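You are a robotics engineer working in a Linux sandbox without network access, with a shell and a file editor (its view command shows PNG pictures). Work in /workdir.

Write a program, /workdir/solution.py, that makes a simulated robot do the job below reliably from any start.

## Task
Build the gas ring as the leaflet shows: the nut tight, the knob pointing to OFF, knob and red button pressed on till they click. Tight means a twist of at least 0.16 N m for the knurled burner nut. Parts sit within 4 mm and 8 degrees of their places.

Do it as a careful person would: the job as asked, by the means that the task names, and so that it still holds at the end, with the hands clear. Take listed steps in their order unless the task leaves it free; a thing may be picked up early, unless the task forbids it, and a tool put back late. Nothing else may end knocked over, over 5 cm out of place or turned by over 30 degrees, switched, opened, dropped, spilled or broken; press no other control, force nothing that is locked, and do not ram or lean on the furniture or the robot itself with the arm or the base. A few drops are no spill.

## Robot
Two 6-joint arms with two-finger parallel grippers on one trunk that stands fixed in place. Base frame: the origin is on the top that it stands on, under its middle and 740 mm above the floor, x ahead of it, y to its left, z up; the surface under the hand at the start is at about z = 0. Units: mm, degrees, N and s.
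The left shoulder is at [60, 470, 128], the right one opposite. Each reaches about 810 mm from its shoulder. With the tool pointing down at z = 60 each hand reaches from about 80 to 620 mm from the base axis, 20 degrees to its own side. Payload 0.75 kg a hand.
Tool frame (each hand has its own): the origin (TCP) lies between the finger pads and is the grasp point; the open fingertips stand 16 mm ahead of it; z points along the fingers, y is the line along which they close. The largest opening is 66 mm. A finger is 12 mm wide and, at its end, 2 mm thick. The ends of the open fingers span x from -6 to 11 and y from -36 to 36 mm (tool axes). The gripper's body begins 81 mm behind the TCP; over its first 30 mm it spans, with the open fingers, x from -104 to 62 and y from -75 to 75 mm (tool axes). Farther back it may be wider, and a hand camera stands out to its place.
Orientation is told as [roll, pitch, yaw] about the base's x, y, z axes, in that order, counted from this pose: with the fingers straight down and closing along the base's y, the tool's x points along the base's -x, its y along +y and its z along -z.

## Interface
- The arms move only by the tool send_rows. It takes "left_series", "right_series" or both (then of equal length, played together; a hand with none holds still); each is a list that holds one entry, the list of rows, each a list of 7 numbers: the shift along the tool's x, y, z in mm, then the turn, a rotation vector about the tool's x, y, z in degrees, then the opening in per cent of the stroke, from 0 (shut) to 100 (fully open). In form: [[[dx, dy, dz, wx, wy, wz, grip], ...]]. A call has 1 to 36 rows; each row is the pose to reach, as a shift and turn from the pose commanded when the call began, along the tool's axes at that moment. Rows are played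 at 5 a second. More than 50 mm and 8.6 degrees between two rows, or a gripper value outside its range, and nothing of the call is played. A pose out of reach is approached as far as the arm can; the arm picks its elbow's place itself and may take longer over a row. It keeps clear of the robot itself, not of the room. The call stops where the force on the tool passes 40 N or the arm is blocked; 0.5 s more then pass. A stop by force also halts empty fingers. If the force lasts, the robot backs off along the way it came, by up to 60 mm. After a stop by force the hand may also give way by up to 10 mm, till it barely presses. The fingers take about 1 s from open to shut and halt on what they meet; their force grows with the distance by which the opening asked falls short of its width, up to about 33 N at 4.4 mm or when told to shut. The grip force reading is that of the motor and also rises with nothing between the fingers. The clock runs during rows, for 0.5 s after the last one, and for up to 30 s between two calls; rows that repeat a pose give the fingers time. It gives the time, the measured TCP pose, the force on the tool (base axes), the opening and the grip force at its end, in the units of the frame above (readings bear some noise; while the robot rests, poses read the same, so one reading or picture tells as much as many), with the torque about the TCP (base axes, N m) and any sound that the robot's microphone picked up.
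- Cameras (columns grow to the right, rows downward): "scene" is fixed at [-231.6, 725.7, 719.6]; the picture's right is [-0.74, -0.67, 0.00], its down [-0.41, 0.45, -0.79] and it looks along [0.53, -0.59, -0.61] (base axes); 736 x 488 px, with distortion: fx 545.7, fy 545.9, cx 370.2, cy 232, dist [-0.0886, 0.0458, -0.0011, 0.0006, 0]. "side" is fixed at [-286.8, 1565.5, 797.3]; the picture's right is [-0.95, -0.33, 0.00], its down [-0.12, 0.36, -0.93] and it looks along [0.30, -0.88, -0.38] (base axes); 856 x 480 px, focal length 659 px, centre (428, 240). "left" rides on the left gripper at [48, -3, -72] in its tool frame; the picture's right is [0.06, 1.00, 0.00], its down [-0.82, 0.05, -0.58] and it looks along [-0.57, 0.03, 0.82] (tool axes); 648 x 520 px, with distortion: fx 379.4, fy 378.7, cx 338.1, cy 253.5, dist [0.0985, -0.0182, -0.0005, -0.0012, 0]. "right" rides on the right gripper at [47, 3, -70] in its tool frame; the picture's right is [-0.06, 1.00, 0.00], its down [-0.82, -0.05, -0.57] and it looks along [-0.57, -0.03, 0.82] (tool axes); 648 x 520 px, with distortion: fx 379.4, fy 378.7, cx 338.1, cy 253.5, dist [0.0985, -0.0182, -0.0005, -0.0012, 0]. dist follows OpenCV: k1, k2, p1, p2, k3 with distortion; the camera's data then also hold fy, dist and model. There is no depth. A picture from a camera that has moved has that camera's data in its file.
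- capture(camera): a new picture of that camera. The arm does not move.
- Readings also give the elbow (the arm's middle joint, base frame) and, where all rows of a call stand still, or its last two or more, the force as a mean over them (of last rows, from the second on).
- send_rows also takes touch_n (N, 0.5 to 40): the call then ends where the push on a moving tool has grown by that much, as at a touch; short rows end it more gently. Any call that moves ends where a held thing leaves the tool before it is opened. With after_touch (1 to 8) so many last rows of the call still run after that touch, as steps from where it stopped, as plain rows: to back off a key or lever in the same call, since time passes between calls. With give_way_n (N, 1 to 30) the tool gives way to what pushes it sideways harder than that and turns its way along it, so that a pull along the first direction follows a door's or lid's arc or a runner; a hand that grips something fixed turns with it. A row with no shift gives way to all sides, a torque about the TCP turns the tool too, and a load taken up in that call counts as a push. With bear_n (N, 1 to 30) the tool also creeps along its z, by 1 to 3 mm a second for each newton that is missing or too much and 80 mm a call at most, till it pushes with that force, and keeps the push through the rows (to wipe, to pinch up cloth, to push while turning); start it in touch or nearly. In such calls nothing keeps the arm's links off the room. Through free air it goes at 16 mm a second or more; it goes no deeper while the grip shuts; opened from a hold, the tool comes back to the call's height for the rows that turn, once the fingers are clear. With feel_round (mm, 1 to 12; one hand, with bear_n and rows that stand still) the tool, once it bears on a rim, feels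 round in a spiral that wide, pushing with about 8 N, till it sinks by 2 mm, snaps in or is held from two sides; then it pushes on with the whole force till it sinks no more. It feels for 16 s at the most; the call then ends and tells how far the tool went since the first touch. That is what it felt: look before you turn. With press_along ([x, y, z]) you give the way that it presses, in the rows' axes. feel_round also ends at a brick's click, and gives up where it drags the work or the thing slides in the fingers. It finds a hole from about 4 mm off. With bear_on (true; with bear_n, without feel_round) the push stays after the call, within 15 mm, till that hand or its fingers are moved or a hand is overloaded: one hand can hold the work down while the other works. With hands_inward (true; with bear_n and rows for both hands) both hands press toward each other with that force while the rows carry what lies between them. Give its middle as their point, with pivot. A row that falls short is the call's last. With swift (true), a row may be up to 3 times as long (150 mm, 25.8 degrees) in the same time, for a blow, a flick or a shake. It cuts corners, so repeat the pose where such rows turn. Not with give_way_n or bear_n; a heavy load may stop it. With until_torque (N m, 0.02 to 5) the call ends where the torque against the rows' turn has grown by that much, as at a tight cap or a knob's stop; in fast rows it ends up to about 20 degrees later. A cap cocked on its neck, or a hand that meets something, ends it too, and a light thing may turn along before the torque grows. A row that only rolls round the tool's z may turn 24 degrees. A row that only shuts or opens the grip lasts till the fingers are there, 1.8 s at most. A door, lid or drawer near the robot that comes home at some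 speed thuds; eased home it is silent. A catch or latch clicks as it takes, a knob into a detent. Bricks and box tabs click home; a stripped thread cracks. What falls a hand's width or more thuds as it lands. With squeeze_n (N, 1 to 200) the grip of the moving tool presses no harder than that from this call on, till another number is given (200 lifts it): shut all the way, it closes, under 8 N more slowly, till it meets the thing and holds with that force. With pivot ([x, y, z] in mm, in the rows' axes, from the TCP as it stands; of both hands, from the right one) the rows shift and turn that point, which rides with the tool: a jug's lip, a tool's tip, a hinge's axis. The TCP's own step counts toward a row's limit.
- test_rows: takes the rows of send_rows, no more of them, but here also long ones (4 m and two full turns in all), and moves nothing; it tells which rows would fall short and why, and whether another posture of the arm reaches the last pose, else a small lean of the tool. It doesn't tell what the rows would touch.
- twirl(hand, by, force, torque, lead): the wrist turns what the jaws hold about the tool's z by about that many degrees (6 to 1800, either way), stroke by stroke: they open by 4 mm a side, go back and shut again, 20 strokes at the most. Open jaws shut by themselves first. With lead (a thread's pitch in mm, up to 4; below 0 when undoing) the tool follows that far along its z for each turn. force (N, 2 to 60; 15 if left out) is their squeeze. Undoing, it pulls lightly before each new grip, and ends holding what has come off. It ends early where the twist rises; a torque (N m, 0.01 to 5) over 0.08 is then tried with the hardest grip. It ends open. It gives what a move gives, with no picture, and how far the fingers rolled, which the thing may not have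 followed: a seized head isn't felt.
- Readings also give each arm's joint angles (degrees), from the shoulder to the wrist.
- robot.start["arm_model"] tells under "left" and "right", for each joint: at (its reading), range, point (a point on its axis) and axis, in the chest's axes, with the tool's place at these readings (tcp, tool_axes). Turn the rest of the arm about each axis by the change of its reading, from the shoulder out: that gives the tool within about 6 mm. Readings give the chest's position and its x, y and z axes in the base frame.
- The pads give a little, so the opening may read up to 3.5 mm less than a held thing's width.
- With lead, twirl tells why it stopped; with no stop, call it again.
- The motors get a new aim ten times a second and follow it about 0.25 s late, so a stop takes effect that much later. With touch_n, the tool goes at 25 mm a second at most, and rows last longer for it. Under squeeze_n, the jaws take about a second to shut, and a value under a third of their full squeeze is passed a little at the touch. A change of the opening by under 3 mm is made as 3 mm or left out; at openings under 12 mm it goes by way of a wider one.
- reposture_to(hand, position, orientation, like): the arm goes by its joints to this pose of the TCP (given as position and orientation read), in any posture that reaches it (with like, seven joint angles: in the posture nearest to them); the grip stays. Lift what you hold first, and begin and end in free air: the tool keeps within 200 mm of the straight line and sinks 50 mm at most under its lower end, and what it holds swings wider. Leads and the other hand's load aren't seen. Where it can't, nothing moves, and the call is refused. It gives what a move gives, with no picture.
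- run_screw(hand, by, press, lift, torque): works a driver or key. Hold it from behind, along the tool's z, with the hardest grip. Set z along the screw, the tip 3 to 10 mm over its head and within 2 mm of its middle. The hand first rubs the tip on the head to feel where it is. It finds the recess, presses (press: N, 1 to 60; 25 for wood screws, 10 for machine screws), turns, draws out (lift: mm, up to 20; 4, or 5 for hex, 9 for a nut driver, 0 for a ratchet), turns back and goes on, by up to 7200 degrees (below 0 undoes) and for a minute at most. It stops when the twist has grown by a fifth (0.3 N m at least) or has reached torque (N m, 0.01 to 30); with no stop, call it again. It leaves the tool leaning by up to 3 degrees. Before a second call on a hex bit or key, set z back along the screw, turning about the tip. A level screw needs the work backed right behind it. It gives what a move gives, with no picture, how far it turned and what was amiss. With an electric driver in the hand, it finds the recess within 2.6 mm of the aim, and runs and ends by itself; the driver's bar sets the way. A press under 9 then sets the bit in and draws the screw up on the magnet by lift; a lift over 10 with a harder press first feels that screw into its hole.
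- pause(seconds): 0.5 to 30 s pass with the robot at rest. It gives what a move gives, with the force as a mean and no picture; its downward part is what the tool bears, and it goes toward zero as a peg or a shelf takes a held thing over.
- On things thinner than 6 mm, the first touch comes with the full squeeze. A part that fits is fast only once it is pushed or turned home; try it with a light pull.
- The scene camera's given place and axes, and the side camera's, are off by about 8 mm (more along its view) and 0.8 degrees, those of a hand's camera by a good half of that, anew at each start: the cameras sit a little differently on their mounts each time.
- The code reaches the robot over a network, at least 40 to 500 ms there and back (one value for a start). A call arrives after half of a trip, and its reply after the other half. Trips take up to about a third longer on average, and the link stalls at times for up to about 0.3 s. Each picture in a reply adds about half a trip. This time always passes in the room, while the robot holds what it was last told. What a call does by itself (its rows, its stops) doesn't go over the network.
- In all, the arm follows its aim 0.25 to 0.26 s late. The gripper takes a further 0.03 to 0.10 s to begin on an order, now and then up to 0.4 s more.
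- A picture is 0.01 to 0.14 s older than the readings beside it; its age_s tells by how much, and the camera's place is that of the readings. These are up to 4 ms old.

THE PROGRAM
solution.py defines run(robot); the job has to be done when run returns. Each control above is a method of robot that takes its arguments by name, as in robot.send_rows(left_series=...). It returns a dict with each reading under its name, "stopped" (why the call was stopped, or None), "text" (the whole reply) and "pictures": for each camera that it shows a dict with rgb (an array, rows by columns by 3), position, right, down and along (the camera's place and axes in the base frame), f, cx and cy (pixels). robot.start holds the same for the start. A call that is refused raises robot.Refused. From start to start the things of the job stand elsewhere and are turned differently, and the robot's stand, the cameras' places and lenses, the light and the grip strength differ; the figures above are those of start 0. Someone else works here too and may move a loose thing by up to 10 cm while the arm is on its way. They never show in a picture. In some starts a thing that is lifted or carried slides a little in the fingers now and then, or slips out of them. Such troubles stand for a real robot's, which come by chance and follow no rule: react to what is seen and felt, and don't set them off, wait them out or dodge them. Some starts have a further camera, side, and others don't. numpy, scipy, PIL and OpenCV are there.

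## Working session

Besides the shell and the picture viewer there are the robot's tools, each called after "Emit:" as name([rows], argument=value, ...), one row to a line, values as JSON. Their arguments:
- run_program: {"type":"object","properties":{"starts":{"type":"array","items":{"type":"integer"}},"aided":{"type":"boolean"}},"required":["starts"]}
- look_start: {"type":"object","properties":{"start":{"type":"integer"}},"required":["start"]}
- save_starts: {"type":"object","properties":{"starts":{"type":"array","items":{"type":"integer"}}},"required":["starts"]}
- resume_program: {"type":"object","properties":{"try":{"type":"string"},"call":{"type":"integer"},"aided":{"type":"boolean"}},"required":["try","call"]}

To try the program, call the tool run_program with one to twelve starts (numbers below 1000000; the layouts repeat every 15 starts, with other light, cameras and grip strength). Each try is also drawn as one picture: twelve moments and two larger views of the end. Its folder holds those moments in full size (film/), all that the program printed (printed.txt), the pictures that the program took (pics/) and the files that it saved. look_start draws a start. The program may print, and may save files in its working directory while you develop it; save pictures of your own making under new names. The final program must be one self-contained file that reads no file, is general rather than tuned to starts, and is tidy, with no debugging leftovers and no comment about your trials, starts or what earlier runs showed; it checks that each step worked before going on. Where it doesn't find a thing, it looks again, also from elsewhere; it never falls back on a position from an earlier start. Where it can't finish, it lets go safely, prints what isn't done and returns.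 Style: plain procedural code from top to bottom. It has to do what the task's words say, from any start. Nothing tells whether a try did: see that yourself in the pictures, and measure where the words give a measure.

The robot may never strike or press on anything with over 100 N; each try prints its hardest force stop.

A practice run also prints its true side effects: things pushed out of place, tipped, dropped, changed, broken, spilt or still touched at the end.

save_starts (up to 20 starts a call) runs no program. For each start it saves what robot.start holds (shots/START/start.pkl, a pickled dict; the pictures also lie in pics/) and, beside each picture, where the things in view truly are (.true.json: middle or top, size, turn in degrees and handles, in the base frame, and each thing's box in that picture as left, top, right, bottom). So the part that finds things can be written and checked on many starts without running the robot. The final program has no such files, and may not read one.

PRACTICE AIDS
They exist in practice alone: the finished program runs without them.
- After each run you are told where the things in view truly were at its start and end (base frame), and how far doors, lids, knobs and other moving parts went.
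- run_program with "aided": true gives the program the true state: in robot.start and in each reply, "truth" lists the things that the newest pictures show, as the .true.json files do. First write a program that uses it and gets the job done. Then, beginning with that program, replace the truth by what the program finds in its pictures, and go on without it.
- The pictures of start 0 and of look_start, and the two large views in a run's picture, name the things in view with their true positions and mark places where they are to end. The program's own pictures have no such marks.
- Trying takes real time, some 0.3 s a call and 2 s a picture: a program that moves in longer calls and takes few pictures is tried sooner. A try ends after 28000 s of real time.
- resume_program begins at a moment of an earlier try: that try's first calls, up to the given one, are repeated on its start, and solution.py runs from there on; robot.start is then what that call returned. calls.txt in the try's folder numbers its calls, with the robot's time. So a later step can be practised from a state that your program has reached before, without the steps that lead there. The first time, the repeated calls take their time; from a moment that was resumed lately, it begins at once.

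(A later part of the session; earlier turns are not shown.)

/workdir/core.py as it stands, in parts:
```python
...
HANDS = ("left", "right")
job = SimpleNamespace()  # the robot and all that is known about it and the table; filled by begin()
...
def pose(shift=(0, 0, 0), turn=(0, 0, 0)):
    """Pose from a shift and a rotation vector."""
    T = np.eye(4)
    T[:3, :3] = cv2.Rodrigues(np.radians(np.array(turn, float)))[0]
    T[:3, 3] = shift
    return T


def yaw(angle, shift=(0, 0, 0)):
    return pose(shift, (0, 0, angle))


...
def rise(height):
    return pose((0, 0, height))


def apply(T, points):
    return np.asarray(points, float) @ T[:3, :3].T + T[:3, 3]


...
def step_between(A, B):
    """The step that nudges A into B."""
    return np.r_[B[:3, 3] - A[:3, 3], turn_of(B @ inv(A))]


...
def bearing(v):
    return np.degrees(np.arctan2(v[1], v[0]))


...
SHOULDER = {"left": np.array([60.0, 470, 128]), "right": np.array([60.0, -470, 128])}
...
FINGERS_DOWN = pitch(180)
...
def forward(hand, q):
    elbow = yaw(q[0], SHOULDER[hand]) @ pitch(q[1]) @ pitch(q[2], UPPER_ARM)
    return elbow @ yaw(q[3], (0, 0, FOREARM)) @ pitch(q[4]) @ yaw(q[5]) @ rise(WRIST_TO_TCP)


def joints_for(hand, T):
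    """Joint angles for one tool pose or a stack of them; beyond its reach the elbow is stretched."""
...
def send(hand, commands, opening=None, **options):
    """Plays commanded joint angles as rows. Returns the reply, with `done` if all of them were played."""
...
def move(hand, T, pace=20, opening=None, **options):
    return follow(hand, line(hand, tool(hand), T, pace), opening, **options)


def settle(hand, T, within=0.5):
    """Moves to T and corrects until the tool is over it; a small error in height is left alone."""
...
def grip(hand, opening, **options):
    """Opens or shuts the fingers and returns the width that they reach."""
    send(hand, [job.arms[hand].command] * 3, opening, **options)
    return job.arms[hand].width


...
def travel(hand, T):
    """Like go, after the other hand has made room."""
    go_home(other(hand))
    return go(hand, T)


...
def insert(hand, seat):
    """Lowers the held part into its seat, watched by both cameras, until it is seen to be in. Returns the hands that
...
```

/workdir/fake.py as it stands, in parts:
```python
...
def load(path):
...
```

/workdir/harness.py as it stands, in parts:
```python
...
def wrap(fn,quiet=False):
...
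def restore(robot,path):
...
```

Emit:
run_program(starts=[38,40,27,43], aided=true)

```text
start 38: the program ran to its end; ended at 1312 s after 863 calls; force stops 0; side effects: none; picture: runs/032_start38/film.png
truly, at the start (base frame, mm): gas ring stand middle [302.0, 20.0, 48.0], turned -90.0 degrees; steel drip ring middle [342.0, 285.0, 21.0], turned -90.0 degrees; burner cross middle [161.0, -197.0, 18.0], turned 48.0 degrees; burner head middle [126.0, -313.0, 17.0], turned -40.0 degrees; burner head middle [291.0, -379.0, 25.0], turned 51.0 degrees; burner head middle [203.0, -360.0, 25.0], turned 160.0 degrees; burner head middle [285.0, -212.0, 25.0], turned -151.0 degrees; pan support middle [388.0, -160.0, 28.0], turned 0.0 degrees; pan support middle [388.0, -218.0, 29.0], turned 0.0 degrees; pan support middle [388.0, -276.0, 29.0], turned 0.0 degrees; pan support middle [388.0, -334.0, 29.0], turned 0.0 degrees; knurled burner nut middle [148.0, 237.0, 13.0], turned 95.0 degrees; gas knob middle [147.0, 295.0, 18.0], turned -126.0 degrees; igniter button middle [197.0, 266.0, 18.0], turned -120.0 degrees; green parts board middle [307.0, 20.0, 14.0], turned -90.0 degrees; gas ring leaflet middle [574.0, 51.0, 133.0], turned -89.0 degrees
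truly, at the end (base frame, mm): gas ring stand middle [302.0, 20.0, 48.0], turned -90.0 degrees; steel drip ring middle [329.0, 20.0, 70.0], turned 93.0 degrees; burner cross middle [330.0, 20.0, 54.0], turned 0.0 degrees; burner head middle [330.0, 59.0, 69.0], turned -119.0 degrees; burner head middle [367.0, 20.0, 69.0], turned -45.0 degrees; burner head middle [292.0, 20.0, 69.0], turned -77.0 degrees; burner head middle [329.0, -18.0, 69.0], turned -61.0 degrees; pan support middle [266.0, -43.0, 86.0], turned -135.0 degrees; pan support middle [392.0, -43.0, 86.0], turned -45.0 degrees; pan support middle [392.0, 83.0, 86.0], turned 45.0 degrees; pan support middle [266.0, 83.0, 86.0], turned 135.0 degrees; knurled burner nut middle [329.0, 20.0, 72.0], turned 171.0 degrees; gas knob middle [187.0, 20.0, 58.0], turned -90.0 degrees; igniter button middle [187.0, -34.0, 55.0], turned 161.0 degrees
The gas ring is built.
cpu 156 calls 863 shots 214

start 40: the program ran to its end; ended at 1064 s after 670 calls; force stops 0; side effects: none; picture: runs/032_start40/film.png
truly, at the start (base frame, mm): gas ring stand middle [290.0, 46.0, 48.0], turned -95.0 degrees; steel drip ring middle [342.0, 285.0, 21.0], turned -90.0 degrees; burner cross middle [149.0, -166.0, 17.0], turned 14.0 degrees; burner head middle [228.0, -369.0, 25.0], turned -1.0 degrees; burner head middle [303.0, -418.0, 17.0], turned -18.0 degrees; burner head middle [177.0, -372.0, 25.0], turned 14.0 degrees; burner head middle [456.0, -422.0, 17.0], turned -2.0 degrees; pan support middle [388.0, -160.0, 28.0], turned 0.0 degrees; pan support middle [388.0, -218.0, 29.0], turned 0.0 degrees; pan support middle [388.0, -276.0, 29.0], turned 0.0 degrees; pan support middle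 [388.0, -334.0, 29.0], turned 0.0 degrees; knurled burner nut middle [189.0, 210.0, 16.0], turned -90.0 degrees; gas knob middle [190.0, 450.0, 13.0], turned 163.0 degrees; igniter button middle [216.0, 263.0, 18.0], turned -96.0 degrees; green parts board middle [307.0, 20.0, 14.0], turned -90.0 degrees; gas ring leaflet middle [580.0, 105.0, 133.0], turned -90.0 degrees
truly, at the end (base frame, mm): gas ring stand middle [290.0, 46.0, 48.0], turned -95.0 degrees; steel drip ring middle [318.0, 43.0, 70.0], turned -14.0 degrees; burner cross middle [318.0, 44.0, 54.0], turned -94.0 degrees; burner head middle [314.0, 5.0, 69.0], turned -26.0 degrees; burner head middle [320.0, 81.0, 69.0], turned -27.0 degrees; burner head middle [280.0, 46.0, 69.0], turned 164.0 degrees; burner head middle [355.0, 41.0, 69.0], turned -141.0 degrees; pan support middle [391.0, -152.0, 27.0], turned 19.0 degrees; pan support middle [388.0, -218.0, 28.0], turned 0.0 degrees; pan support middle [388.0, -276.0, 28.0], turned 0.0 degrees; pan support middle [388.0, -334.0, 28.0], turned 0.0 degrees; knurled burner nut middle [317.0, 44.0, 72.0], turned 7.0 degrees; gas knob middle [190.0, 450.0, 13.0], turned 163.0 degrees; igniter button middle [216.0, 263.0, 18.0], turned -96.0 degrees
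Setback: the support has slipped out of the fingers. | Setback: there is no way to take the support as it lies. | Setback: there is no way to take the support as it lies. | Setback: there is no way to take the support as it lies. | Setback: there is no way to take the support as it lies. | Setback: there is no way to take the support as it lies. | Setback: there is no way to take the support as it lies. | Setback: there is no way to take the support as it lies. | Stopped: the support could not be fitted. | Not done: support, support, support, support, knob, button.
cpu 112 calls 670 shots 155

start 27: the program ran to its end; ended at 1566 s after 1003 calls; force stops 1, the hardest at 40 N; side effects: none; picture: runs/032_start27/film.png
truly, at the start (base frame, mm): gas ring stand middle [294.0, 55.0, 48.0], turned -91.0 degrees; steel drip ring middle [343.0, 377.0, 21.0], turned 1.0 degrees; burner cross middle [259.0, -188.0, 18.0], turned 81.0 degrees; burner head middle [198.0, -399.0, 17.0], turned 54.0 degrees; burner head middle [410.0, -373.0, 25.0], turned -104.0 degrees; burner head middle [108.0, -285.0, 17.0], turned 34.0 degrees; burner head middle [355.0, -413.0, 17.0], turned -75.0 degrees; pan support middle [388.0, -160.0, 28.0], turned 0.0 degrees; pan support middle [388.0, -218.0, 29.0], turned 0.0 degrees; pan support middle [388.0, -276.0, 29.0], turned 0.0 degrees; pan support middle [388.0, -334.0, 29.0], turned 0.0 degrees; knurled burner nut middle [239.0, 226.0, 16.0], turned -172.0 degrees; gas knob middle [196.0, 379.0, 21.0], turned -33.0 degrees; igniter button middle [166.0, 291.0, 18.0], turned -104.0 degrees; green parts board middle [307.0, 20.0, 14.0], turned -90.0 degrees; gas ring leaflet middle [580.0, 20.0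, 133.0], turned -90.0 degrees
truly, at the end (base frame, mm): gas ring stand middle [294.0, 55.0, 48.0], turned -91.0 degrees; steel drip ring middle [322.0, 54.0, 70.0], turned 78.0 degrees; burner cross middle [321.0, 54.0, 54.0], turned 2.0 degrees; burner head middle [359.0, 56.0, 69.0], turned -92.0 degrees; burner head middle [284.0, 53.0, 69.0], turned 153.0 degrees; burner head middle [323.0, 17.0, 69.0], turned -58.0 degrees; burner head middle [320.0, 92.0, 69.0], turned -156.0 degrees; pan support middle [386.0, 116.0, 86.0], turned 44.0 degrees; pan support middle [383.0, -10.0, 86.0], turned -46.0 degrees; pan support middle [259.0, 118.0, 86.0], turned 134.0 degrees; pan support middle [257.0, -8.0, 86.0], turned -136.0 degrees; knurled burner nut middle [321.0, 54.0, 72.0], turned -32.0 degrees; gas knob middle [179.0, 57.0, 58.0], turned -90.0 degrees; igniter button middle [178.0, 3.0, 55.0], turned -111.0 degrees
Setback: the knob has not clicked. | Setback: the knob has not clicked. | Setback: the knob cannot be passed to the right hand. | The gas ring is built.
cpu 140 calls 1003 shots 225

start 43: the program ran to its end; ended at 1484 s after 917 calls; force stops 0; side effects: ring button is still touched; picture: runs/032_start43/film.png
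truly, at the start (base frame, mm): gas ring stand middle [253.0, 36.0, 48.0], turned -93.0 degrees; steel drip ring middle [342.0, 285.0, 21.0], turned -90.0 degrees; burner cross middle [191.0, -177.0, 18.0], turned 145.0 degrees; burner head middle [146.0, -292.0, 17.0], turned -131.0 degrees; burner head middle [459.0, -405.0, 17.0], turned 44.0 degrees; burner head middle [228.0, -401.0, 17.0], turned 60.0 degrees; burner head middle [297.0, -185.0, 25.0], turned -141.0 degrees; pan support middle [388.0, -160.0, 28.0], turned 0.0 degrees; pan support middle [388.0, -218.0, 29.0], turned 0.0 degrees; pan support middle [388.0, -276.0, 29.0], turned 0.0 degrees; pan support middle [388.0, -334.0, 29.0], turned 0.0 degrees; knurled burner nut middle [187.0, 219.0, 16.0], turned 3.0 degrees; gas knob middle [188.0, 397.0, 21.0], turned -6.0 degrees; igniter button middle [191.0, 263.0, 18.0], turned 172.0 degrees; green parts board middle [307.0, 20.0, 14.0], turned -90.0 degrees; gas ring leaflet middle [575.0, -6.0, 133.0], turned -89.0 degrees
truly, at the end (base frame, mm): gas ring stand middle [253.0, 34.0, 48.0], turned -92.0 degrees; steel drip ring middle [281.0, 32.0, 70.0], turned -168.0 degrees; burner cross middle [281.0, 34.0, 54.0], turned -2.0 degrees; burner head middle [283.0, 71.0, 69.0], turned 122.0 degrees; burner head middle [319.0, 33.0, 69.0], turned -60.0 degrees; burner head middle [242.0, 35.0, 69.0], turned -76.0 degrees; burner head middle [279.0, -4.0, 69.0], turned -53.0 degrees; pan support middle [346.0, 94.0, 86.0], turned 43.0 degrees; pan support middle [215.0, -28.0, 86.0], turned -137.0 degrees; pan support middle [220.0, 99.0, 86.0], turned 133.0 degrees; pan support middle [341.0, -33.0, 86.0], turned -47.0 degrees; knurled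 burner nut middle [280.0, 33.0, 72.0], turned 172.0 degrees; gas knob middle [139.0, 39.0, 58.0], turned -92.0 degrees; igniter button middle [139.0, -32.0, 220.0], turned -24.0 degrees; green parts board middle [307.0, 19.0, 14.0], turned -90.0 degrees; gas ring leaflet middle [575.0, -6.0, 133.0], turned -89.0 degrees
Setback: the knob cannot be passed to the right hand. | Setback: the button has not clicked. | Setback: the button has not clicked. | Setback: the button has not clicked. | Stopped: there is no room to put the button down. | Setback: there is no room to put the button down. | Setback: there is no room to put the button down. | Setback: there is no room to put the button down. | Not done: the hands could not be taken back. | Not done: button.
cpu 154 calls 917 shots 211
```

```bash
cd /workdir && grep -n -A60 'checkpoint 7' runs/032_start40/log.txt | cut -c1-260 | head -90
```

```text
182:checkpoint 7 call 522
183-[531]#123 inspect support [ 424.5 -162.7 8.9] 4.19 0.96 0.70
184-[531]#124 inspect support [ 424.5 -162.7 8.9] 4.19 0.96 0.70
185-      truth 388 -160 28 yaw 0.0 tilt 4 | mine [ 387.2 -160.3   28.7] 0.2 4.2
186-[531] plan 20 right 8.68 48.73
187-[535]#125 before grip [-0.34 0.23 0.17 0. 0.23 0.06] 0.97 0.86
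188-[538]#126 before grip [-0.21 -0.13 -0.22 0.01 0. -0.03] 0.96 0.86
189-[541] grip 8.30 [ 0.37 -0.57 -0.8 -0.17 0.04 0.06]
190-   [543 send_rows] stopped in row 6 (right hand): the held thing left the tool
191-Setback: the support has slipped out of the fingers.
192-[548] renewed right [-0.01 -0.67 -0.21 0.31 -0.11 -0.2 ] 868.30
193-[558] stand 0.76 [-0.14 -0.29 0.64 0.02 -0.12 0.13]
194-[566]#129 inspect support [ 433.7 -171.1 11.9] 89.92 0.61 0.52
195-[566]#130 inspect support [ 433.7 -171.1 11.9] 89.92 0.61 0.52
196-      truth 391 -152 27 yaw 19.0 tilt 138 | mine [ 392.6 -157.6   10.9] 18.7 89.9
197-Setback: there is no way to take the support as it lies.
198-[575] stand 0.76 [ 0.43 -0.31 0.52 -0. -0.22 -0.01]
199-[583]#133 inspect support [ 429.1 -129.6 -2. ] 27.96 0.43 0.65
200-[583]#134 inspect support [ 429.1 -129.6 -2. ] 27.96 0.43 0.65
201-      truth 391 -152 27 yaw 19.0 tilt 138 | mine [ 390.4 -140.6    8.4] 8.8 28.0
202-Setback: there is no way to take the support as it lies.
203-[592] stand 0.72 [-0.27 -0. 0.38 -0.01 -0.18 -0.03]
204-[600]#137 inspect support [ 427.3 -127.8 -2.7] 28.30 0.49 0.67
205-[600]#138 inspect support [ 427.3 -127.8 -2.7] 28.30 0.49 0.67
206-      truth 391 -152 27 yaw 19.0 tilt 138 | mine [ 389.4 -140.1    8.6] 10.1 28.3
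207-Setback: there is no way to take the support as it lies.
208-[609] stand 0.76 [ 0.03 0.2 0.93 0.06 -0.17 0.04]
209-[617]#141 inspect support [ 426.3 -126.9 -4.7] 28.00 0.51 0.68
210-[617]#142 inspect support [ 426.3 -126.9 -4.7] 28.00 0.51 0.68
211-      truth 391 -152 27 yaw 19.0 tilt 138 | mine [ 389.  -139.6    7.5] 10.6 28.0
212-Setback: there is no way to take the support as it lies.
213-[626] stand 0.74 [ 0.31 -0.12 0.6 -0.03 -0.21 -0.01]
214-[634]#145 inspect support [ 426.4 -126.7 -5.6] 27.83 0.52 0.70
215-[634]#146 inspect support [ 426.4 -126.7 -5.6] 27.83 0.52 0.70
216-      truth 391 -152 27 yaw 19.0 tilt 138 | mine [ 389.1 -139.4    7. ] 10.5 27.8
217-Setback: there is no way to take the support as it lies.
218-[643] stand 0.76 [-0.28 0.14 0.73 0. -0.13 0.02]
219-[651]#149 inspect support [ 426.7 -126.4 -5.2] 28.34 0.54 0.70
220-[651]#150 inspect support [ 426.7 -126.4 -5.2] 28.34 0.54 0.70
221-      truth 391 -152 27 yaw 19.0 tilt 138 | mine [ 389.3 -139.2    6.9] 10.5 28.3
222-Setback: there is no way to take the support as it lies.
223-[660] stand 0.74 [-0.03 -0.24 0.78 -0. -0.13 -0.04]
224-[668]#153 inspect support [ 425.1 -125. -6.8] 28.45 0.50 0.70
225-[668]#154 inspect support [ 425.1 -125. -6.8] 28.45 0.50 0.70
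226-      truth 391 -152 27 yaw 19.0 tilt 138 | mine [ 388.5 -138.6    6.3] 11.4 28.5
227-Setback: there is no way to take the support as it lies.
228-Stopped: the support could not be fitted.
229-Not done: support, support, support, support, knob, button.
```

```bash
cd /workdir && grep -A200 'checkpoint 11' runs/032_start43/log.txt | cut -c1-240 | head -170
```

```text
checkpoint 11 call 701
[711]#167 inspect knob [186.8 396.5 5.7] 1.09 0.83 0.93
[711]#168 inspect knob [186.8 396.5 5.7] 1.09 0.83 0.93
      truth 188 397 21 yaw -6.0 tilt 0 | mine [187.3 397.3  18.9] 83.0 1.1
[719] plan inf left 113.99 8.94
[722]#169 before grip [-1.9 0.1 2.1 -0. 0.3 0.1] 0.87 0.92
[725]#170 before grip [-0.3 -0. 1. 0.4 0. 0.5] 0.84 0.94
[729] grip 31.00 [-0.15 0.07 -0.15 0.17 0.11 0.17]
Setback: the knob cannot be passed to the right hand.
[746] stand 0.72 [ 2.7 2.1 0.8 -0.1 -0.1 -0.7]
[753]#173 inspect knob [300.8 247.8 7.8] 0.40 0.86 0.89
[753]#174 inspect knob [300.8 247.8 7.8] 0.40 0.86 0.89
      truth 304 249 21 yaw -88.0 tilt 0 | mine [303.  249.8  20.9] 1.5 0.4
[753] plan 20 left 0.00 0.40
[756]#175 before grip [-0.6 0. 1.2 0.4 0.1 0.4] 0.85 0.87
[759]#176 before grip [-0.52 -0.23 0.78 0.03 -0.22 -0.37] 0.91 0.93
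[762] grip 10.80 [-0.95 -0.77 -0.51 -0.17 -0.04 0.12]
[772] sight [177, 178] [-0.8 -0.1 0.7 -0.3 2.1 -0.4] [0.2 0.8 1.5] [-0.9 -0.1 2.4 0. 0.1 -0.1] [0.88 0.84 0.76 0.72] [274 98 212 274] miss [ 1.8 -0.7 35. 0.6 1.8 1.1]
      truth 141 40 93 yaw -92.0 tilt 1 | mine [139.9  41.   95.6] -1.5 1.9
[775] sight [179, 180] [-0.05 -0.06 0.07 -0.29 0.08 -0.36] [0.1 0.7 1.4] [ 0.1 -0.2 2.4 0. -0. -0. ] [0.88 0.84 0.81 0.72] [273 94 204 263] miss [ 2.4 0.8 19.6 0.2 -0.3 -0.3]
      truth 141 42 78 yaw -93.0 tilt 2 | mine [140.   42.4  80.2] -3.0 0.4
[781] over [-0.1 -0.6 12.3 -0.3 -0. -0. ] F [ 0.4 -0.3 1.8] w 10.80
[782] mouth [-0.3 -0.5 9.2 -0.4 -0. -0.1] F [-1.1 0.6 16.3] w 10.80
   [783 send_rows] the left tool went since the first touch: [-0.2, 0.0, -8.1] | stopped in row 2 (left hand): it sank and bears again, or is held from two sides
[783] felt [-0.6 -0.5 1.2 -0.5 0.1 -0.1] F [-0.2 1.3 6.4] w 10.80
[785] sight [181, 182] [ 0.14 -0.07 -0.14 -0.37 -0.31 -0.32] [0. 1.3 1. ] [-0.2 -0.2 2.5 0.1 -0.2 -0. ] [0.9 0.85 0.71 0.75] [277 92 194 227] miss [-0.5 -0.3 1.2 -0.5 -0.1 -0.1]
      truth 138 41 59 yaw -93.0 tilt 2 | mine [136.9  41.3  62. ] -2.8 0.5
[786] pressed 18 0 [-2.2 6.7 18.4]
   [787 send_rows] heard: snap
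[787] pressed 25 1 [-3.1 12.5 26. ]
[793] sight [183, 184] [-0. -0.3 -2. 0.3 0.9 0.2] [0.29 0.89 0.94] [ 0.3 -0.2 1.8 0. 0.1 0. ] [0.91 0.95 0.67 0.7 ] [258 111 429 225] miss [-0.53 -0.06 0.16 -0.22 0.89 -0.25]
      truth 138 41 58 yaw -93.0 tilt 0 | mine [137.5  41.3  60.3] -2.9 1.0
checkpoint 12 call 793
[797] renewed left [-0.1 -1.8 -1.3 -0.3 1.5 0. ] 1252.10
[803]#185 inspect button [188.2 262.8 7.5] 1.20 0.94 0.92
[803]#186 inspect button [188.2 262.8 7.5] 1.20 0.94 0.92
      truth 191 263 18 yaw 172.0 tilt 0 | mine [190.1 263.5  16.8] 0.9 1.2
[803] plan 20 left 0.04 1.20
[806]#187 before grip [ 0.06 -0.44 -0.26 0.05 -0. -0.03] 0.90 0.92
[809]#188 before grip [-0.23 0.23 0.5 0.2 0.07 0.12] 0.93 0.92
[812] grip 17.10 [-1. -0. -1.2 0. 0.2 -0.5]
[822] sight [189, 190] [-0.8 -0.1 0.1 -0.3 3.2 -0. ] [0.34 0.45 0.82] [ 0.3 -0.7 1.6 0. 0.2 0.2] [0.84 0.86 0.73 0.79] [ 92 36 239 369] miss [-0.4 0.7 32.2 1.1 3.4 -0. ]
      truth 136 -12 87 yaw -30.0 tilt 1 | mine [135.8 -12.4  88.2] -2.5 3.8
[825] sight [191, 192] [ 0. -0.1 0.5 -0.3 -1.5 0. ] [0.3 0.6 1. ] [ 0.3 -0.2 1.9 -0. 0.1 -0. ] [0.76 0.86 0.69 0.79] [ 92 35 242 356] miss [-0.7 1.3 17.6 -0. -1.1 0. ]
      truth 135 -12 73 yaw -30.0 tilt 4 | mine [135.  -11.8  73.8] -2.5 1.0
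[826] over [ 0.3 -0. 12.1 -0. -0.4 -0.1] F [ 0.7 -1. 3.1] w 17.10
[827] mouth [-0.6 0.5 3.4 -0. -0.3 -0.2] F [-0.2 0.1 1.2] w 17.10
[829] sight [193, 194] [-0.3 -0. 0.1 -0.1 2.2 0. ] [0.2 0.8 1.2] [-0.1 0.4 1.9 -0. 0. 0. ] [0.78 0.8 0.75 0.77] [ 90 35 243 340] miss [-0.6 0.2 3.3 -0.1 2. 0. ]
      truth 136 -13 59 yaw -30.0 tilt 3 | mine [135.4 -12.5  59.6] -2.7 2.0
[830] pressed 18 0 [-0.6 6.4 19.1]
[831] pressed 25 0 [-1.6 11.8 29.2]
[832] pressed 30 0 [-2.9 13.3 31.1]
[833] pressed 30 0 [-2.1 12. 31.6]
Setback: the button has not clicked.
[835] renewed left [-0.1 -1.3 -0.2 0.1 -0.1 -0.1] 1316.70
[844] stand 0.73 [ 0.38 0.12 -0.1 -0.05 -0.15 0.31]
[855] sight [197, 198] [ 0.2 -0. -8.3 0.1 5.6 -0. ] [0.3 0.1 1. ] [-0.5 -0.6 1.7 0. 0.1 -0.2] [0.93 0.68 0.74 0.77] [ 76 19 232 379] miss [-1. 1.4 40.4 0.6 5.4 -0. ]
      truth 136 -13 95 yaw -25.0 tilt 2 | mine [135.7 -12.7  96.4] -1.9 5.6
[858] sight [199, 200] [-0.1 -0.05 0.2 0.21 0.63 -0.03] [0.1 0.6 1.2] [ 0.2 0.3 1.7 -0. -0.2 0. ] [0.92 0.43 0.68 0.77] [ 76 21 255 354] miss [ 0.2 -0.8 17.9 -0.1 1.3 0. ]
      truth 136 -14 72 yaw -25.0 tilt 7 | mine [136.3 -14.4  73.9] -1.9 1.1
[861] over [-0.3 -0.6 11.8 -0.1 0.1 0. ] F [ 0. -1. 1.9] w 16.70
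[862] mouth [-0.1 -0.4 9.3 -0.5 -0.1 -0.4] F [-0.8 1.8 15.9] w 16.70
   [863 send_rows] the left tool went since the first touch: [-0.2, 0.6, -7.3] | stopped in row 2 (left hand): it sank and bears again, or is held from two sides
[863] felt [-0. 0.2 2. -0.8 -0.3 -0.3] F [-0.4 -2.4 6.3] w 16.70
[865] sight [201, 202] [ 0.4 -0.1 -2.1 -0.3 -0. 0. ] [0.8 0.4 1.1] [ 0.7 -0.1 1.9 -0. 0. -0. ] [0.93 0.33 0.64 0.75] [ 75 12 257 341] miss [-1.7 0.3 3.7 -0.3 -0.6 -0. ]
      truth 136 -13 57 yaw -25.0 tilt 3 | mine [135.  -13.4  60. ] -2.1 0.6
[866] pressed 18 0 [-2. 7. 19.6]
[867] pressed 25 0 [-3.5 13.7 26.1]
[868] pressed 30 0 [-4.5 15.6 30.7]
[869] pressed 30 0 [-3.9 15.2 31.9]
Setback: the button has not clicked.
[871] renewed left [ 0. -1.3 -0.2 0.1 0.1 0.1] 1384.60
[880] stand 0.71 [-0.35 0.24 0.14 -0.12 -0.06 0.29]
[891] sight [205, 206] [ 0.1 -0.1 -0.4 -0.3 -1.3 0. ] [0. 0.3 1.2] [-0.6 -0.5 1.7 -0. -0.2 -0.1] [0.99 0.07 0.68 0.77] [ 74 14 281 388] miss [ 0.6 1.3 29.6 1.1 -1.1 0. ]
      truth 138 -14 82 yaw -25.0 tilt 3 | mine [136.4 -13.8  85.7] -2.2 1.7
[894] sight [207, 208] [-0.05 -0.11 0.23 -0.25 0.68 0.03] [0.62 0.43 0.84] [ 0.5 0.2 1.6 -0. 0.3 0. ] [0.99 0.08 0.68 0.79] [ 74 13 250 365] miss [ 0.1 -2.3 22.6 -0.4 0.1 0. ]
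      truth 138 -17 76 yaw -25.0 tilt 2 | mine [136.8 -16.9  78.6] -2.3 0.6
[898] over [-0. -0. 11.5 -0.2 0.1 0.1] F [-0.5 -0.2 9.2] w 16.70
[899] mouth [ 0.7 -1.3 10.5 -0.5 -0.4 -0.1] F [-2.1 1.1 16.5] w 16.70
[901] over [-0.2 0.3 10.6 -0.2 0.1 -0. ] F [-0.3 -0.8 4.3] w 16.70
[902] mouth [-0.2 0.1 10.7 -0.2 -0. -0. ] F [-2.1 5.1 11.6] w 16.70
   [903 send_rows] the left tool went since the first touch: [-1.9, 0.4, -6.7] | stopped in row 2 (left hand): it sank and bears again, or is held from two sides
[903] felt [-1.9 0.5 4.1 -0. -0.6 0.2] F [-0.5 -2.5 3.7] w 16.70
[905] sight [209, 210] [ 0. -0.1 -1.4 -0.2 2.7 0. ] [0. 0.6 1.4] [-0.8 0.1 2.6 0.1 0.2 0. ] [0.96 0.44 0.65 0.76] [ 74 9 269 349] miss [-1.2 0.4 4.6 -0. 2.3 0. ]
      truth 137 -14 58 yaw -24.0 tilt 5 | mine [134.9 -14.1  61.5] -2.1 2.5
[906] pressed 18 0 [-2.4 5.8 18.6]
[907] pressed 25 0 [-4. 12.1 25.8]
[908] pressed 30 0 [-4.1 14.4 30.7]
[909] pressed 30 0 [-3.8 14.6 31.6]
Setback: the button has not clicked.
Stopped: there is no room to put the button down.
Setback: there is no room to put the button down.
Setback: there is no room to put the button down.
Setback: there is no room to put the button down.
Not done: the hands could not be taken back.
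Not done: button.
```

```bash
cd /workdir && grep -A200 'checkpoint 11' runs/032_start27/log.txt | cut -c1-240 | head -120; grep -h 'pressed\|heard' runs/03[02]_start*/log.txt runs/027*/log.txt | cut -c1-80 | tr '\n' ';' | cut -c1-5000
```

```text
checkpoint 11 call 757
[767]#175 inspect knob [188.4 380.4 9.7] 1.25 0.87 0.81
[767]#176 inspect knob [188.4 380.4 9.7] 1.25 0.87 0.81
      truth 196 379 21 yaw -33.0 tilt 0 | mine [192.9 380.1  22.8] 56.2 1.3
[781] plan 20 left 6.06 19.32
[784]#177 before grip [ 0.9 -0.9 -1.1 0.1 0.5 0.4] 0.84 0.71
[787]#178 before grip [-0.19 0.06 -0.1 -0.08 0.17 0.5 ] 0.77 0.90
[790] grip 31.10 [ 0.77 0. -0.41 0.06 0.04 0.09]
[800] sight [179, 180] [ 0.51 0.17 -0.58 0.47 -0.43 0.14] [ 0.52 -0.86 0.56] [ 1.8 2.8 0.4 -0.1 -0.2 -0.6] [0.89 0.91 0.74 0.67] [280 64 201 60] miss [ 0. -0.9 30.8 1.1 0.9 1.4]
      truth 179 57 88 yaw -89.0 tilt 1 | mine [178.5  56.4  89.5] 0.3 1.2
[803] sight [181, 182] [ 0.07 0.16 -0.18 0.34 -0.03 0.01] [-0.05 -0.64 0.63] [ 0.3 0.4 1.7 -0. 0.1 -0. ] [0.91 0.78 0.59 0.78] [280 40 207 90] miss [-0.2 -0.7 19.2 -0.5 -0.2 0.1]
      truth 179 57 77 yaw -90.0 tilt 0 | mine [178.6  57.1  79.2] -1.0 0.6
[809] over [ 0.1 -0.3 11.7 0.1 -0.1 0.2] F [-0.3 -0.3 0.6] w 31.10
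[810] mouth [-0.8 -2.3 4.5 -0.4 -0.1 -0.2] F [-0.1 -2.2 2.7] w 31.00
[812] sight [183, 184] [ 1. 0.1 0.1 2.3 8.4 -0.2] [-0.27 -0.86 0.12] [-0.53 -0.31 0.16 -0.08 -0.05 0.04] [0.88 0.47 0.75 0.76] [277 17 211 95] miss [ 0.6 0.1 6.6 7.7 -2.7 0.8]
      truth 179 56 63 yaw -88.0 tilt 9 | mine [178.1  55.8  64.9] -0.5 8.1
[813] pressed 18 0 [-4.6 2.1 19.1]
[814] pressed 25 0 [-6.4 8. 26.1]
[815] pressed 30 0 [-6.8 5. 32. ]
[816] pressed 30 0 [-6.2 6.2 31.2]
Setback: the knob has not clicked.
[818] renewed left [-0.1 -1.7 -0.2 0.1 -0.1 0.1] 1278.20
[829] stand 0.68 [ 0.45 -0.55 0.44 0.09 -0.16 -0.16]
[840] sight [187, 188] [ 3.3 0.1 -5.9 0.6 -6.9 0.7] [ 0.15 -0.69 0.49] [-0.25 0.25 0.25 -0.15 -0.16 0.2 ] [0.91 0.81 0.7 0.72] [291 58 191 83] miss [ 3. 3.2 35.5 -5.6 2.7 -1.7]
      truth 183 62 93 yaw -92.0 tilt 6 | mine [182.   61.9  94. ] -2.9 6.3
[843] sight [189, 190] [ 0.09 0.03 -0.32 0.71 -0.3 0.81] [0.47 0.18 0.53] [ 0.5 -0.3 1.8 0. 0. -0.1] [0.91 0.56 0.65 0.62] [293 34 196 101] miss [-0.7 3.6 15.4 0. 0.5 0.1]
      truth 179 61 74 yaw -91.0 tilt 1 | mine [178.4  60.6  75.5] -1.1 0.5
[847] over [ 0.3 -0.6 12.4 -0. -0.1 0.2] F [ 1. -1.9 1.5] w 28.60
[848] mouth [-0.4 0.8 3.3 -0.2 -0. 0.2] F [ 0.7 -2.1 2.1] w 28.60
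[850] sight [191, 192] [ 0.03 -0.03 0.04 0.83 0.17 0.94] [ 0.13 -0.94 0.21] [-0.51 0.22 0.11 -0.07 -0.01 0.14] [0.91 0.52 0.75 0.67] [292 21 201 91] miss [0.1 0.6 5. 0.1 0. 0. ]
      truth 179 58 62 yaw -91.0 tilt 1 | mine [178.5  57.9  63.4] -1.0 0.1
[851] pressed 18 0 [-2.7 -0.3 20. ]
[852] pressed 25 0 [-4.2 3.7 26.8]
[853] pressed 30 0 [-3.6 5.6 31.4]
[854] pressed 30 0 [-4.7 5.4 30.4]
Setback: the knob has not clicked.
[856] renewed left [-0.1 -1.7 0.1 0. -0.2 0.2] 1342.00
[867] stand 0.70 [ 0.73 -0.9 0.34 -0.14 0.02 -0.14]
Setback: the knob cannot be passed to the right hand.
[884] stand 0.69 [-0.7 1.2 0.3 0.1 -0. 0.2]
[891]#197 inspect knob [308.1 247.9 8.4] 0.77 0.91 0.76
[891]#198 inspect knob [308.1 247.9 8.4] 0.77 0.91 0.76
      truth 314 247 21 yaw 17.0 tilt 0 | mine [312.  247.1  21.6] 106.8 0.8
[891] plan 20 left 0.00 0.77
[894]#199 before grip [ 0.09 0.03 0.59 -0.01 0.43 0.93] 0.87 0.85
[898]#200 before grip [-0.26 0.22 0.54 -0.12 -0.01 -0.11] 0.91 0.85
[901] grip 10.80 [0.1 0.1 1.2 0.1 0.2 0. ]
[911] sight [201, 202] [-0.25 0.01 0.57 0.04 0.6 0.15] [ 0.82 0.34 -0.27] [-0.36 -0.12 0.04 0.01 -0.49 0.04] [0.96 0.86 0.71 0.74] [293 88 275 299] miss [-0.7 -0.2 34.1 0.4 -0.3 -0.1]
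      truth 178 57 92 yaw -91.0 tilt 0 | mine [177.2  57.   92.4] -1.0 0.8
[914] sight [203, 204] [-0.09 0.01 0.16 -0. 0.2 0.19] [ 0.48 0.15 -0.31] [-0.15 -0.18 0.13 0.08 -0.67 -0.05] [0.92 0.89 0.74 0.74] [293 87 260 284] miss [ 0.2 -0.8 20.2 -0.1 -0.2 0. ]
      truth 179 57 78 yaw -91.0 tilt 0 | mine [178.2  56.3  78.6] -1.0 0.9
[920] over [ 1.6 0.3 12.5 0. -0.2 -0. ] F [-0.1 -1.4 3.6] w 10.80
[921] mouth [-0.4 0.1 3.4 -0.2 -0.2 0.3] F [ 1.5 -0.6 2.8] w 10.80
[923] sight [205, 206] [ 0.39 0.02 -0.31 0.05 -0.53 -0.08] [ 1.2 -0.4 0.1] [ 0.31 0.41 0.27 -0.1 0.37 -0.22] [0.9 0.84 0.58 0.67] [293 81 250 239] miss [-0.9 -0.4 3.5 0. -0.7 0.8]
      truth 179 57 62 yaw -90.0 tilt 0 | mine [178.   57.2  62.1] -0.4 0.4
[924] pressed 18 0 [-0.1 1.5 19.5]
   [925 send_rows] heard: snap
[925] pressed 25 1 [-2.2 10.1 28.6]
   [926 send_rows] stopped in row 1 (left hand): the force on the tool passed its limit at 40 N (the readings are from after the stop)
[931] sight [207, 208] [-0.32 0.5 -0.56 0.08 0.56 -0.96] [ 0.82 0.27 -0.2 ] [-0.21 -0.25 0.42 -0.05 -0.25 0.28] [0.89 0.87 0.68 0.72] [225 111 254 261] miss [ 0. -0.21 0.15 0.11 -0.27 0.71]
      truth 179 57 58 yaw -90.0 tilt 0 | mine [178.4  57.   58.8] -0.2 0.5
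checkpoint 12 call 931
[935] renewed left [ 0.06 -0.85 -0.22 0.02 -0.06 0.02] 1462.40
[942]#209 inspect button [160.3 292.1 8.5] 1.44 0.94 0.91
[942]#210 inspect button [160.3 292.1 8.5] 1.44 0.94 0.91
      truth 166 291 18 yaw -104.0 tilt 0 | mine [164.4 291.9  17.8] 2.1 1.4
[943] plan 20 left 0.00 1.44
[947]#211 before grip [ 0.4 -0.9 -1. 0.3 0. -0.2] 0.95 0.96
[950]#212 before grip [-0.33 -0.06 -0.55 0.08 0.38 0.15] 0.96 0.97
[954] grip 17.10 [-0.2 -0.68 0.26 0. 0.12 0.3 ]
[963] sight [213, 214] [-0. 0. -0.4 0.1 4.1 -0. ] [ 0.62 -0.44 -0.12] [ 0.03 -0.84 0.08 -0.07 -0.02 -0.13] [0.9 0.78 0.71 0.72] [ 94 32 239 347] miss [-0.7 3.4 30.6 0.8 3.9 -0. ]
      truth 179 7 85 yaw -108.0 tilt 1 | mine [177.8   6.   85. ] 0.1 3.9
[966] sight [215, 216] [-0.3 -0. 0.3 0. 1.3 -0. ] [ 0.77 -0.32 -0.09] [-0.02 0.18 0.01 -0.03 -0.25 -0.08] [0.93 0.84 0.74 0.7 ] [ 95 31 253 351] miss [ 0.5 -1.2 19.6 -0.1 1.4 -0. ]
      truth 179 2 74 yaw -108.0 tilt 3 | mine [178.5   1.7  74. ] 0.2 1.2
[969] over [ 0.3 0. 11.1 0.5 -0.1 0.2] F [-0.6 -0.1 0.9] w 16.90
[970] mouth [ 0.7 -0.6 9. -0.4 -0.3 -0.3] F [-0.9 1.3 16.4] w 16.90
   [971 send_rows] the left tool went since the first touch: [-0.8, 0.6, -8.6] | stopped in row 2 (left hand): it sank and bears again, or is held from two sides
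[971] felt [-0. -0.3 0.7 -1.1 -0.7 -0.1] F [-1.5 0. 7.3] w 16.90
[973] sight [217, 218] [ 0.04 -0.02 0.16 -0.42 0.78 -0. ] [ 1.1 -0.4 -0.1] [ 0.44 -0.1 0.01 -0.04 -0.11 0.07] [0.92 0.93 0.71 0.69] [ 97 28 248 326] miss [-0.81 -0.07 0.57 -0.63 -0.04 -0. ]
      truth 178 3 56 yaw -109.0 tilt 3 | mine [177.6   2.8  55. ] 0.0 0.7
[974] pressed 18 0 [-4. 9.7 18.4]
   [975 send_rows] heard: snap
[975] pressed 25 1 [-4.7 14.2 25.5]
[981] sight [219, 220] [ 1.3 0.2 -0.4 -0.5 0.8 -0.8] [ 0.73 -0.45 0.11] [-0.8 -0.11 0.26 -0.04 -0.14 -0.03] [1. 1. 0.63 0.7 ] [106 56 446 331] miss [-0.72 0.36 0.02 0.47 0.98 -0. ]
      truth 178 3 55 yaw -111.0 tilt 0 | mine [177.1   3.   54.7] 0.6 0.9
checkpoint 13 call 981
[985] renewed left [ 0.1 -1.9 -1.4 -0. 1.5 0.3] 1539.10
[1000] review button 0.87 [ 0.54 0.51 0.3 -0.08 -0.65 -0.09]
[1000] review head 0.74 [ 0.9 1.5 0.9 -0.4 -0.7 -0.3]
[1000] review head 0.69 [ 0.3 1.9 0.4 -0.1 0.2 -0.3]
[1000] review head 0.78 [ 0.62 0.63 0.49 0.03 0.02 -0.45]
[1000] review support 0.83 [ 0.3 -0.4 -0.5 -0.2 -1.1 -0. ]
[1000] review head 0.76 [ 1.3 0.4 0.9 -0.1 0. -0.3]
[1000] review knob 0.82 [ 0.09 0.93 -0.18 0.17 0.18 -0.52]
[1000] review support 0.77 [-0.4 -0.7 1.7 -1.8 0.9 -0.1]
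[1000] review support 0.95 [ 0.2 -0.5 0.5 -0.9 -1.3 -1.6]
[1000] review support 0.71 [ 1.2 0.2 0.1 0.7 -0.5 0.9]
The gas ring is built.
[763] pressed 18 0 [-1.5 6.7 16.2];   [764 send_rows] heard: snap;[764] pressed 26 1 [-4.6 13.8 27.9];[811] pressed 18 0 [-1.1 9.1 16.1];   [812 send_rows] heard: snap;[812] pressed 26 1 [-2. 17.4 22.4];   [762 send_rows] heard: snap;[762] pressed 18 1 [-1. 4.6 18.8];   [808 send_rows] the left tool went since the first touch: [-0.3, 0.7, -9.7] |;   [752 send_rows] heard: snap;[752] pressed 18 1 [ 0.5 4.7 21.3];   [799 send_rows] heard: snap;[799] pressed 18 1 [-0.9 6.8 19. ];[790] pressed 18 0 [-0.4 6.5 18.4];   [791 send_rows] heard: snap | hardest press of base, trunk or arm so far: 47 ;[791] pressed 26 1 [-0.6 11.2 26.9];   [835 send_rows] heard: snap | hardest press of base, trunk or arm so far: 47 ;[835] pressed 18 1 [-3.4 10.9 19.1];[829] pressed 18 0 [ 3.6 -2.4 18.2];[830] pressed 26 0 [ 4.2 1.8 24.1];   [786 send_rows] heard: snap;[786] pressed 18 1 [-2.1 7.5 16.5];   [840 send_rows] heard: snap;[840] pressed 18 1 [ 0.5 7.2 19.2];   [809 send_rows] heard: snap;[809] pressed 18 1 [-1.9 3.4 20.5];   [858 send_rows] heard: snap;[858] pressed 18 1 [-2.9 7.3 19.6];[813] pressed 18 0 [-4.6 2.1 19.1];[814] pressed 25 0 [-6.4 8. 26.1];[815] pressed 30 0 [-6.8 5. 32. ];[816] pressed 30 0 [-6.2 6.2 31.2];[851] pressed 18 0 [-2.7 -0.3 20. ];[852] pressed 25 0 [-4.2 3.7 26.8];[853] pressed 30 0 [-3.6 5.6 31.4];[854] pressed 30 0 [-4.7 5.4 30.4];[924] pressed 18 0 [-0.1 1.5 19.5];   [925 send_rows] heard: snap;[925] pressed 25 1 [-2.2 10.1 28.6];[974] pressed 18 0 [-4. 9.7 18.4];   [975 send_rows] heard: snap;[975] pressed 25 1 [-4.7 14.2 25.5];   [785 send_rows] heard: snap;[785] pressed 18 1 [-1. 7.5 21.7];   [834 send_rows] heard: snap;[834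] pressed 18 1 [-1.6 10.1 17.2];[786] pressed 18 0 [-2.2 6.7 18.4];   [787 send_rows] heard: snap;[787] pressed 25 1 [-3.1 12.5 26. ];[830] pressed 18 0 [-0.6 6.4 19.1];[831] pressed 25 0 [-1.6 11.8 29.2];[832] pressed 30 0 [-2.9 13.3 31.1];[833] pressed 30 0 [-2.1 12. 31.6];[866] pressed 18 0 [-2. 7. 19.6];[867] pressed 25 0 [-3.5 13.7 26.1];[868] pressed 30 0 [-4.5 15.6 30.7];[869] pressed 30 0 [-3.9 15.2 31.9];[906] pressed 18 0 [-2.4 5.8 18.6];[907] pressed 25 0 [-4. 12.1 25.8];[908] pressed 30 0 [-4.1 14.4 30.7];[909] pressed 30 0 [-3.8 14.6 31.6];   [918 send_rows] the left tool went since the first touch: [-0.2, 0.6, -9.0] |;[972] pressed 18 0 [-2.1 7.4 19.7];   [973 send_rows] heard: snap;[973] pressed 26 1 [-3. 13.1 26.7];[899] pressed 18 0 [-2.8 7.3 20.8];   [900 send_rows] heard: snap;[900] pressed 26 1 [-5.1 15.5 29.1];[971] pressed 18 0 [-3.3 -6.7 18.2];   [972 send_rows] heard: snap;[972] pressed 26 1 [-4.8 -9.4 26.6];   [943 send_rows] heard: snap;[943] pressed 18 1 [-0.9 6.5 22. ];   [991 send_rows] heard: snap;[991] pressed 18 1 [-1.3 5.6 20.4];
```

View /workdir/runs/032_start40/vis/129.jpg

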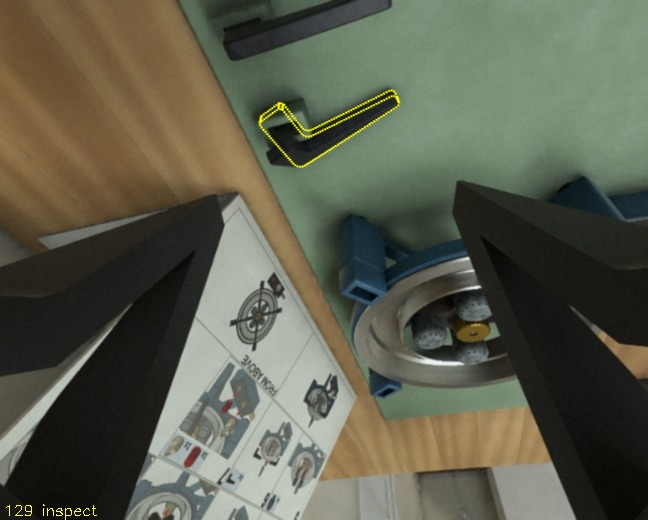

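```bash
cd /workdir && export OMP_NUM_THREADS=1 && cat > t30.py <<'EOF'
import pickle,glob,sys,numpy as np
from core import *
np.set_printoptions(precision=2,suppress=True,linewidth=200)
def jac(h,q):
    T=forward(h,q);return np.array([step_between(T,forward(h,q+0.01*e))/0.01 for e in np.eye(6)]).T
for f in sorted(glob.glob('runs/03[02]_start*/rec.pkl')):
    R=pickle.load(open(f,'rb'));C={h:None for h in HANDS};D={h:[] for h in HANDS}
    for n,name,kw,r in R['log']:
        if name=='reposture_to':
            T=pose(kw['position']);T[:3,:3]=Rotation.from_euler('xyz',kw['orientation'],degrees=True).as_matrix();C[kw['hand']]=T@FINGERS_DOWN if not r['stopped'] else None
        if name!='send_rows':continue
        h='left' if 'left_series' in kw else 'right'
        if r['stopped'] or 'bear_n' in kw or 'out of reach' in r['text']: C[h]=None
        if C[h] is None:continue
        row=kw[h+'_series'][0][-1];C[h]=C[h]@pose(row[:3],row[3:6])
        T=pose(r[h+'_position']);T[:3,:3]=Rotation.from_euler('xyz',r[h+'_orientation'],degrees=True).as_matrix();T=T@FINGERS_DOWN
        q=joints_for(h,T);J=jac(h,q)
        tau=J[:3].T@np.array(r[h+'_wrist_force'])/1000*180/np.pi+J[3:].T@np.array(r[h+'_torque'])
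        D[h].append(np.r_[joints_for(h,C[h])-q,tau,r[h+'_wrist_force']])
    for h in HANDS:
        d=np.array(D[h])
        if len(d)<30:continue
        d=d[np.abs(d[:,:6]).max(1)<6]
        k=[np.polyfit(d[:,i],d[:,6+i],1) for i in range(6)]
        print(f[5:16],h,len(d),'Nm/deg',np.array(k)[:,0],'c',np.array(k)[:,1],'r',np.array([np.corrcoef(d[:,i],d[:,6+i])[0,1] for i in range(6)]),'maxF',np.abs(d[:,12:]).max())
EOF
python t30.py | cut -c1-200
```

```text
030_start27 left 134 Nm/deg [-0.4  -0.49 -1.81  0.01  0.31 -0.07] c [-0.11 -0.33 -0.76 -0.01 -0.18  0.  ] r [-0.37 -0.37 -0.78  0.03  0.24 -0.49] maxF 17.1
030_start30 left 72 Nm/deg [ 0.02 -0.31 -1.82 -0.01 -0.46 -0.  ] c [ 0.03 -0.28 -0.25  0.02 -0.24 -0.  ] r [ 0.06 -0.26 -0.66 -0.07 -0.34 -0.09] maxF 16.3
030_start30 right 186 Nm/deg [-0.21 -0.46 -2.18 -0.09  0.68 -0.01] c [-0.03 -0.33 -0.86  0.02 -0.02 -0.  ] r [-0.11 -0.4  -0.69 -0.14  0.23 -0.16] maxF 12.6
030_start32 left 68 Nm/deg [-0.21 -0.35 -2.14  0.18 -0.21 -0.01] c [-0.01 -0.4  -0.89  0.01 -0.2   0.  ] r [-0.19 -0.3  -0.85  0.35 -0.07 -0.22] maxF 14.3
030_start32 right 88 Nm/deg [-0.09 -0.4  -2.18 -0.07  0.98 -0.01] c [-0.07 -0.35 -0.66  0.01 -0.04 -0.  ] r [-0.05 -0.37 -0.77 -0.13  0.3  -0.11] maxF 14.9
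030_start33 left 119 Nm/deg [-0.59 -0.68 -2.34 -0.01 -0.47 -0.01] c [-0.04 -1.15 -0.94 -0.02 -0.15  0.  ] r [-0.33 -0.5  -0.74 -0.01 -0.17 -0.16] maxF 11.8
030_start33 right 154 Nm/deg [-0.26 -0.37 -2.15  0.08  0.83 -0.02] c [-0.03 -0.3  -0.97  0.01 -0.11 -0.  ] r [-0.12 -0.36 -0.74  0.12  0.25 -0.21] maxF 11.2
030_start34 left 71 Nm/deg [-0.14 -0.48 -1.87  0.06 -0.33  0.  ] c [ 0.01 -0.59 -0.58 -0.01 -0.12  0.  ] r [-0.17 -0.37 -0.77  0.19 -0.18  0.07] maxF 17.9
030_start34 right 128 Nm/deg [-0.18 -0.32 -2.25 -0.07  1.09 -0.01] c [-0.08 -0.2  -0.62  0.03  0.06  0.  ] r [-0.09 -0.36 -0.73 -0.16  0.34 -0.06] maxF 13.4
030_start38 left 142 Nm/deg [-1.19 -0.52 -1.9  -0.65 -0.39 -0.01] c [-0.03 -0.8  -0.68  0.05 -0.14 -0.  ] r [-0.49 -0.4  -0.59 -0.73 -0.23 -0.11] maxF 29.0
030_start38 right 183 Nm/deg [-0.07 -0.35 -2.29 -0.09  0.61 -0.01] c [-0.05 -0.21 -0.84  0.01 -0.01  0.  ] r [-0.04 -0.34 -0.78 -0.13  0.17 -0.1 ] maxF 12.0
030_start39 left 148 Nm/deg [-0.19 -0.37 -1.74  0.01 -0.46 -0.  ] c [-0.03 -0.57 -0.64 -0.01 -0.05 -0.  ] r [-0.21 -0.35 -0.62  0.01 -0.18 -0.08] maxF 9.6
030_start39 right 82 Nm/deg [-0.8  -0.33 -2.04 -0.24  0.85 -0.03] c [-0.07 -0.28 -0.63  0.05 -0.08  0.  ] r [-0.38 -0.31 -0.72 -0.4   0.28 -0.32] maxF 11.2
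030_start41 left 92 Nm/deg [-0.21 -0.5  -1.65 -0.12  0.07 -0.02] c [-0.12 -0.62 -0.6   0.04 -0.04  0.  ] r [-0.14 -0.5  -0.79 -0.22  0.03 -0.16] maxF 13.0
032_start27 left 147 Nm/deg [-0.14 -0.47 -1.64  0.05  0.07 -0.  ] c [-0.01 -0.43 -0.54  0.    0.02  0.  ] r [-0.13 -0.38 -0.8   0.09  0.04 -0.04] maxF 16.4
032_start27 right 232 Nm/deg [-0.07 -0.37 -0.99 -0.    0.17 -0.  ] c [-0.   -0.44 -0.36  0.01 -0.1   0.  ] r [-0.08 -0.35 -0.46 -0.01  0.08 -0.07] maxF 12.6
032_start38 left 80 Nm/deg [-0.09 -0.25 -1.89  0.06  0.06  0.01] c [-0.04 -0.27 -0.73 -0.02 -0.04 -0.  ] r [-0.14 -0.31 -0.84  0.16  0.03  0.24] maxF 8.4
032_start38 right 66 Nm/deg [-0.26 -0.59 -1.84  0.01  0.47 -0.01] c [-0.01 -0.5  -0.78  0.01 -0.    0.  ] r [-0.18 -0.52 -0.75  0.02  0.2  -0.08] maxF 8.8
032_start40 left 48 Nm/deg [-0.29 -0.13 -1.37  0.12 -0.89 -0.01] c [ 0.01 -0.08  0.69 -0.04 -0.61  0.01] r [-0.43 -0.18 -0.51  0.32 -0.61 -0.14] maxF 6.0
032_start40 right 105 Nm/deg [-0.16 -0.23 -2.19 -0.12  0.41 -0.01] c [-0.02 -0.32 -0.68  0.03 -0.07  0.  ] r [-0.11 -0.19 -0.84 -0.17  0.16 -0.16] maxF 9.8
032_start43 left 116 Nm/deg [-0.17 -0.93 -1.43 -0.03 -0.39 -0.  ] c [-0.04 -0.81 -0.35  0.02 -0.13  0.  ] r [-0.15 -0.41 -0.54 -0.07 -0.27 -0.04] maxF 16.5
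032_start43 right 184 Nm/deg [-0.18 -0.34 -1.56  0.02  0.47 -0.  ] c [-0.04 -0.24 -0.54  0.    0.03 -0.  ] r [-0.19 -0.35 -0.66  0.04  0.26 -0.06] maxF 12.8
```

```bash
cd /workdir && export OMP_NUM_THREADS=1 && cat > solution.py <<'EOF'
import sys,os; sys.path.insert(0,'/workdir')
from harness import *
import core
from core import *
def jac(h,q):
    T=forward(h,q);return np.array([step_between(T,forward(h,q+0.01*e))/0.01 for e in np.eye(6)]).T
def go_(robot):
    restore(robot,'032_start43/ck_12')
    h='left';a=job.arms[h]
    T=yaw(bearing(apply(job.stand,(-140,22,0))-SHOULDER[h]),apply(job.stand,(-125,25,33.2+16)))@FINGERS_DOWN
    T=yaw(-90,(200,250,8+16))@FINGERS_DOWN
    travel(h,rise(40)@T);grip(h,0);settle(h,rise(5)@T);move(h,rise(-2)@T,2,free=False)
    c0=a.command.copy();q0=a.joints.copy();J=jac(h,q0);print(q0,c0-q0,a.force);print(J[:3].T)
    K=np.array([1.4,1.4,1.4,0.3,0.3,0.3])
    for F in [(0,0,5),(0,0,10),(0,0,15),(0,0,20),(0,0,25),(0,0,30),(3,0,30),(6,0,30),(0,0,30),(0,4,30),(0,8,30),(0,0,20),(0,0,10),(0,0,0)]:
        c=c0-J[:3].T@np.array(F)*180/np.pi/1000/K
        r=send(h,[c]*3)
        tau=J[:3].T@a.force/1000*180/np.pi+J[3:].T@np.array(r[h+'_torque'])
        print(F,a.force,'dq',c-a.joints,'tau',tau,'moved',step_between(forward(h,q0),forward(h,a.joints)))
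        if not r['done']:break
run=wrap(go_)
EOF
```

```text
(no output)
```

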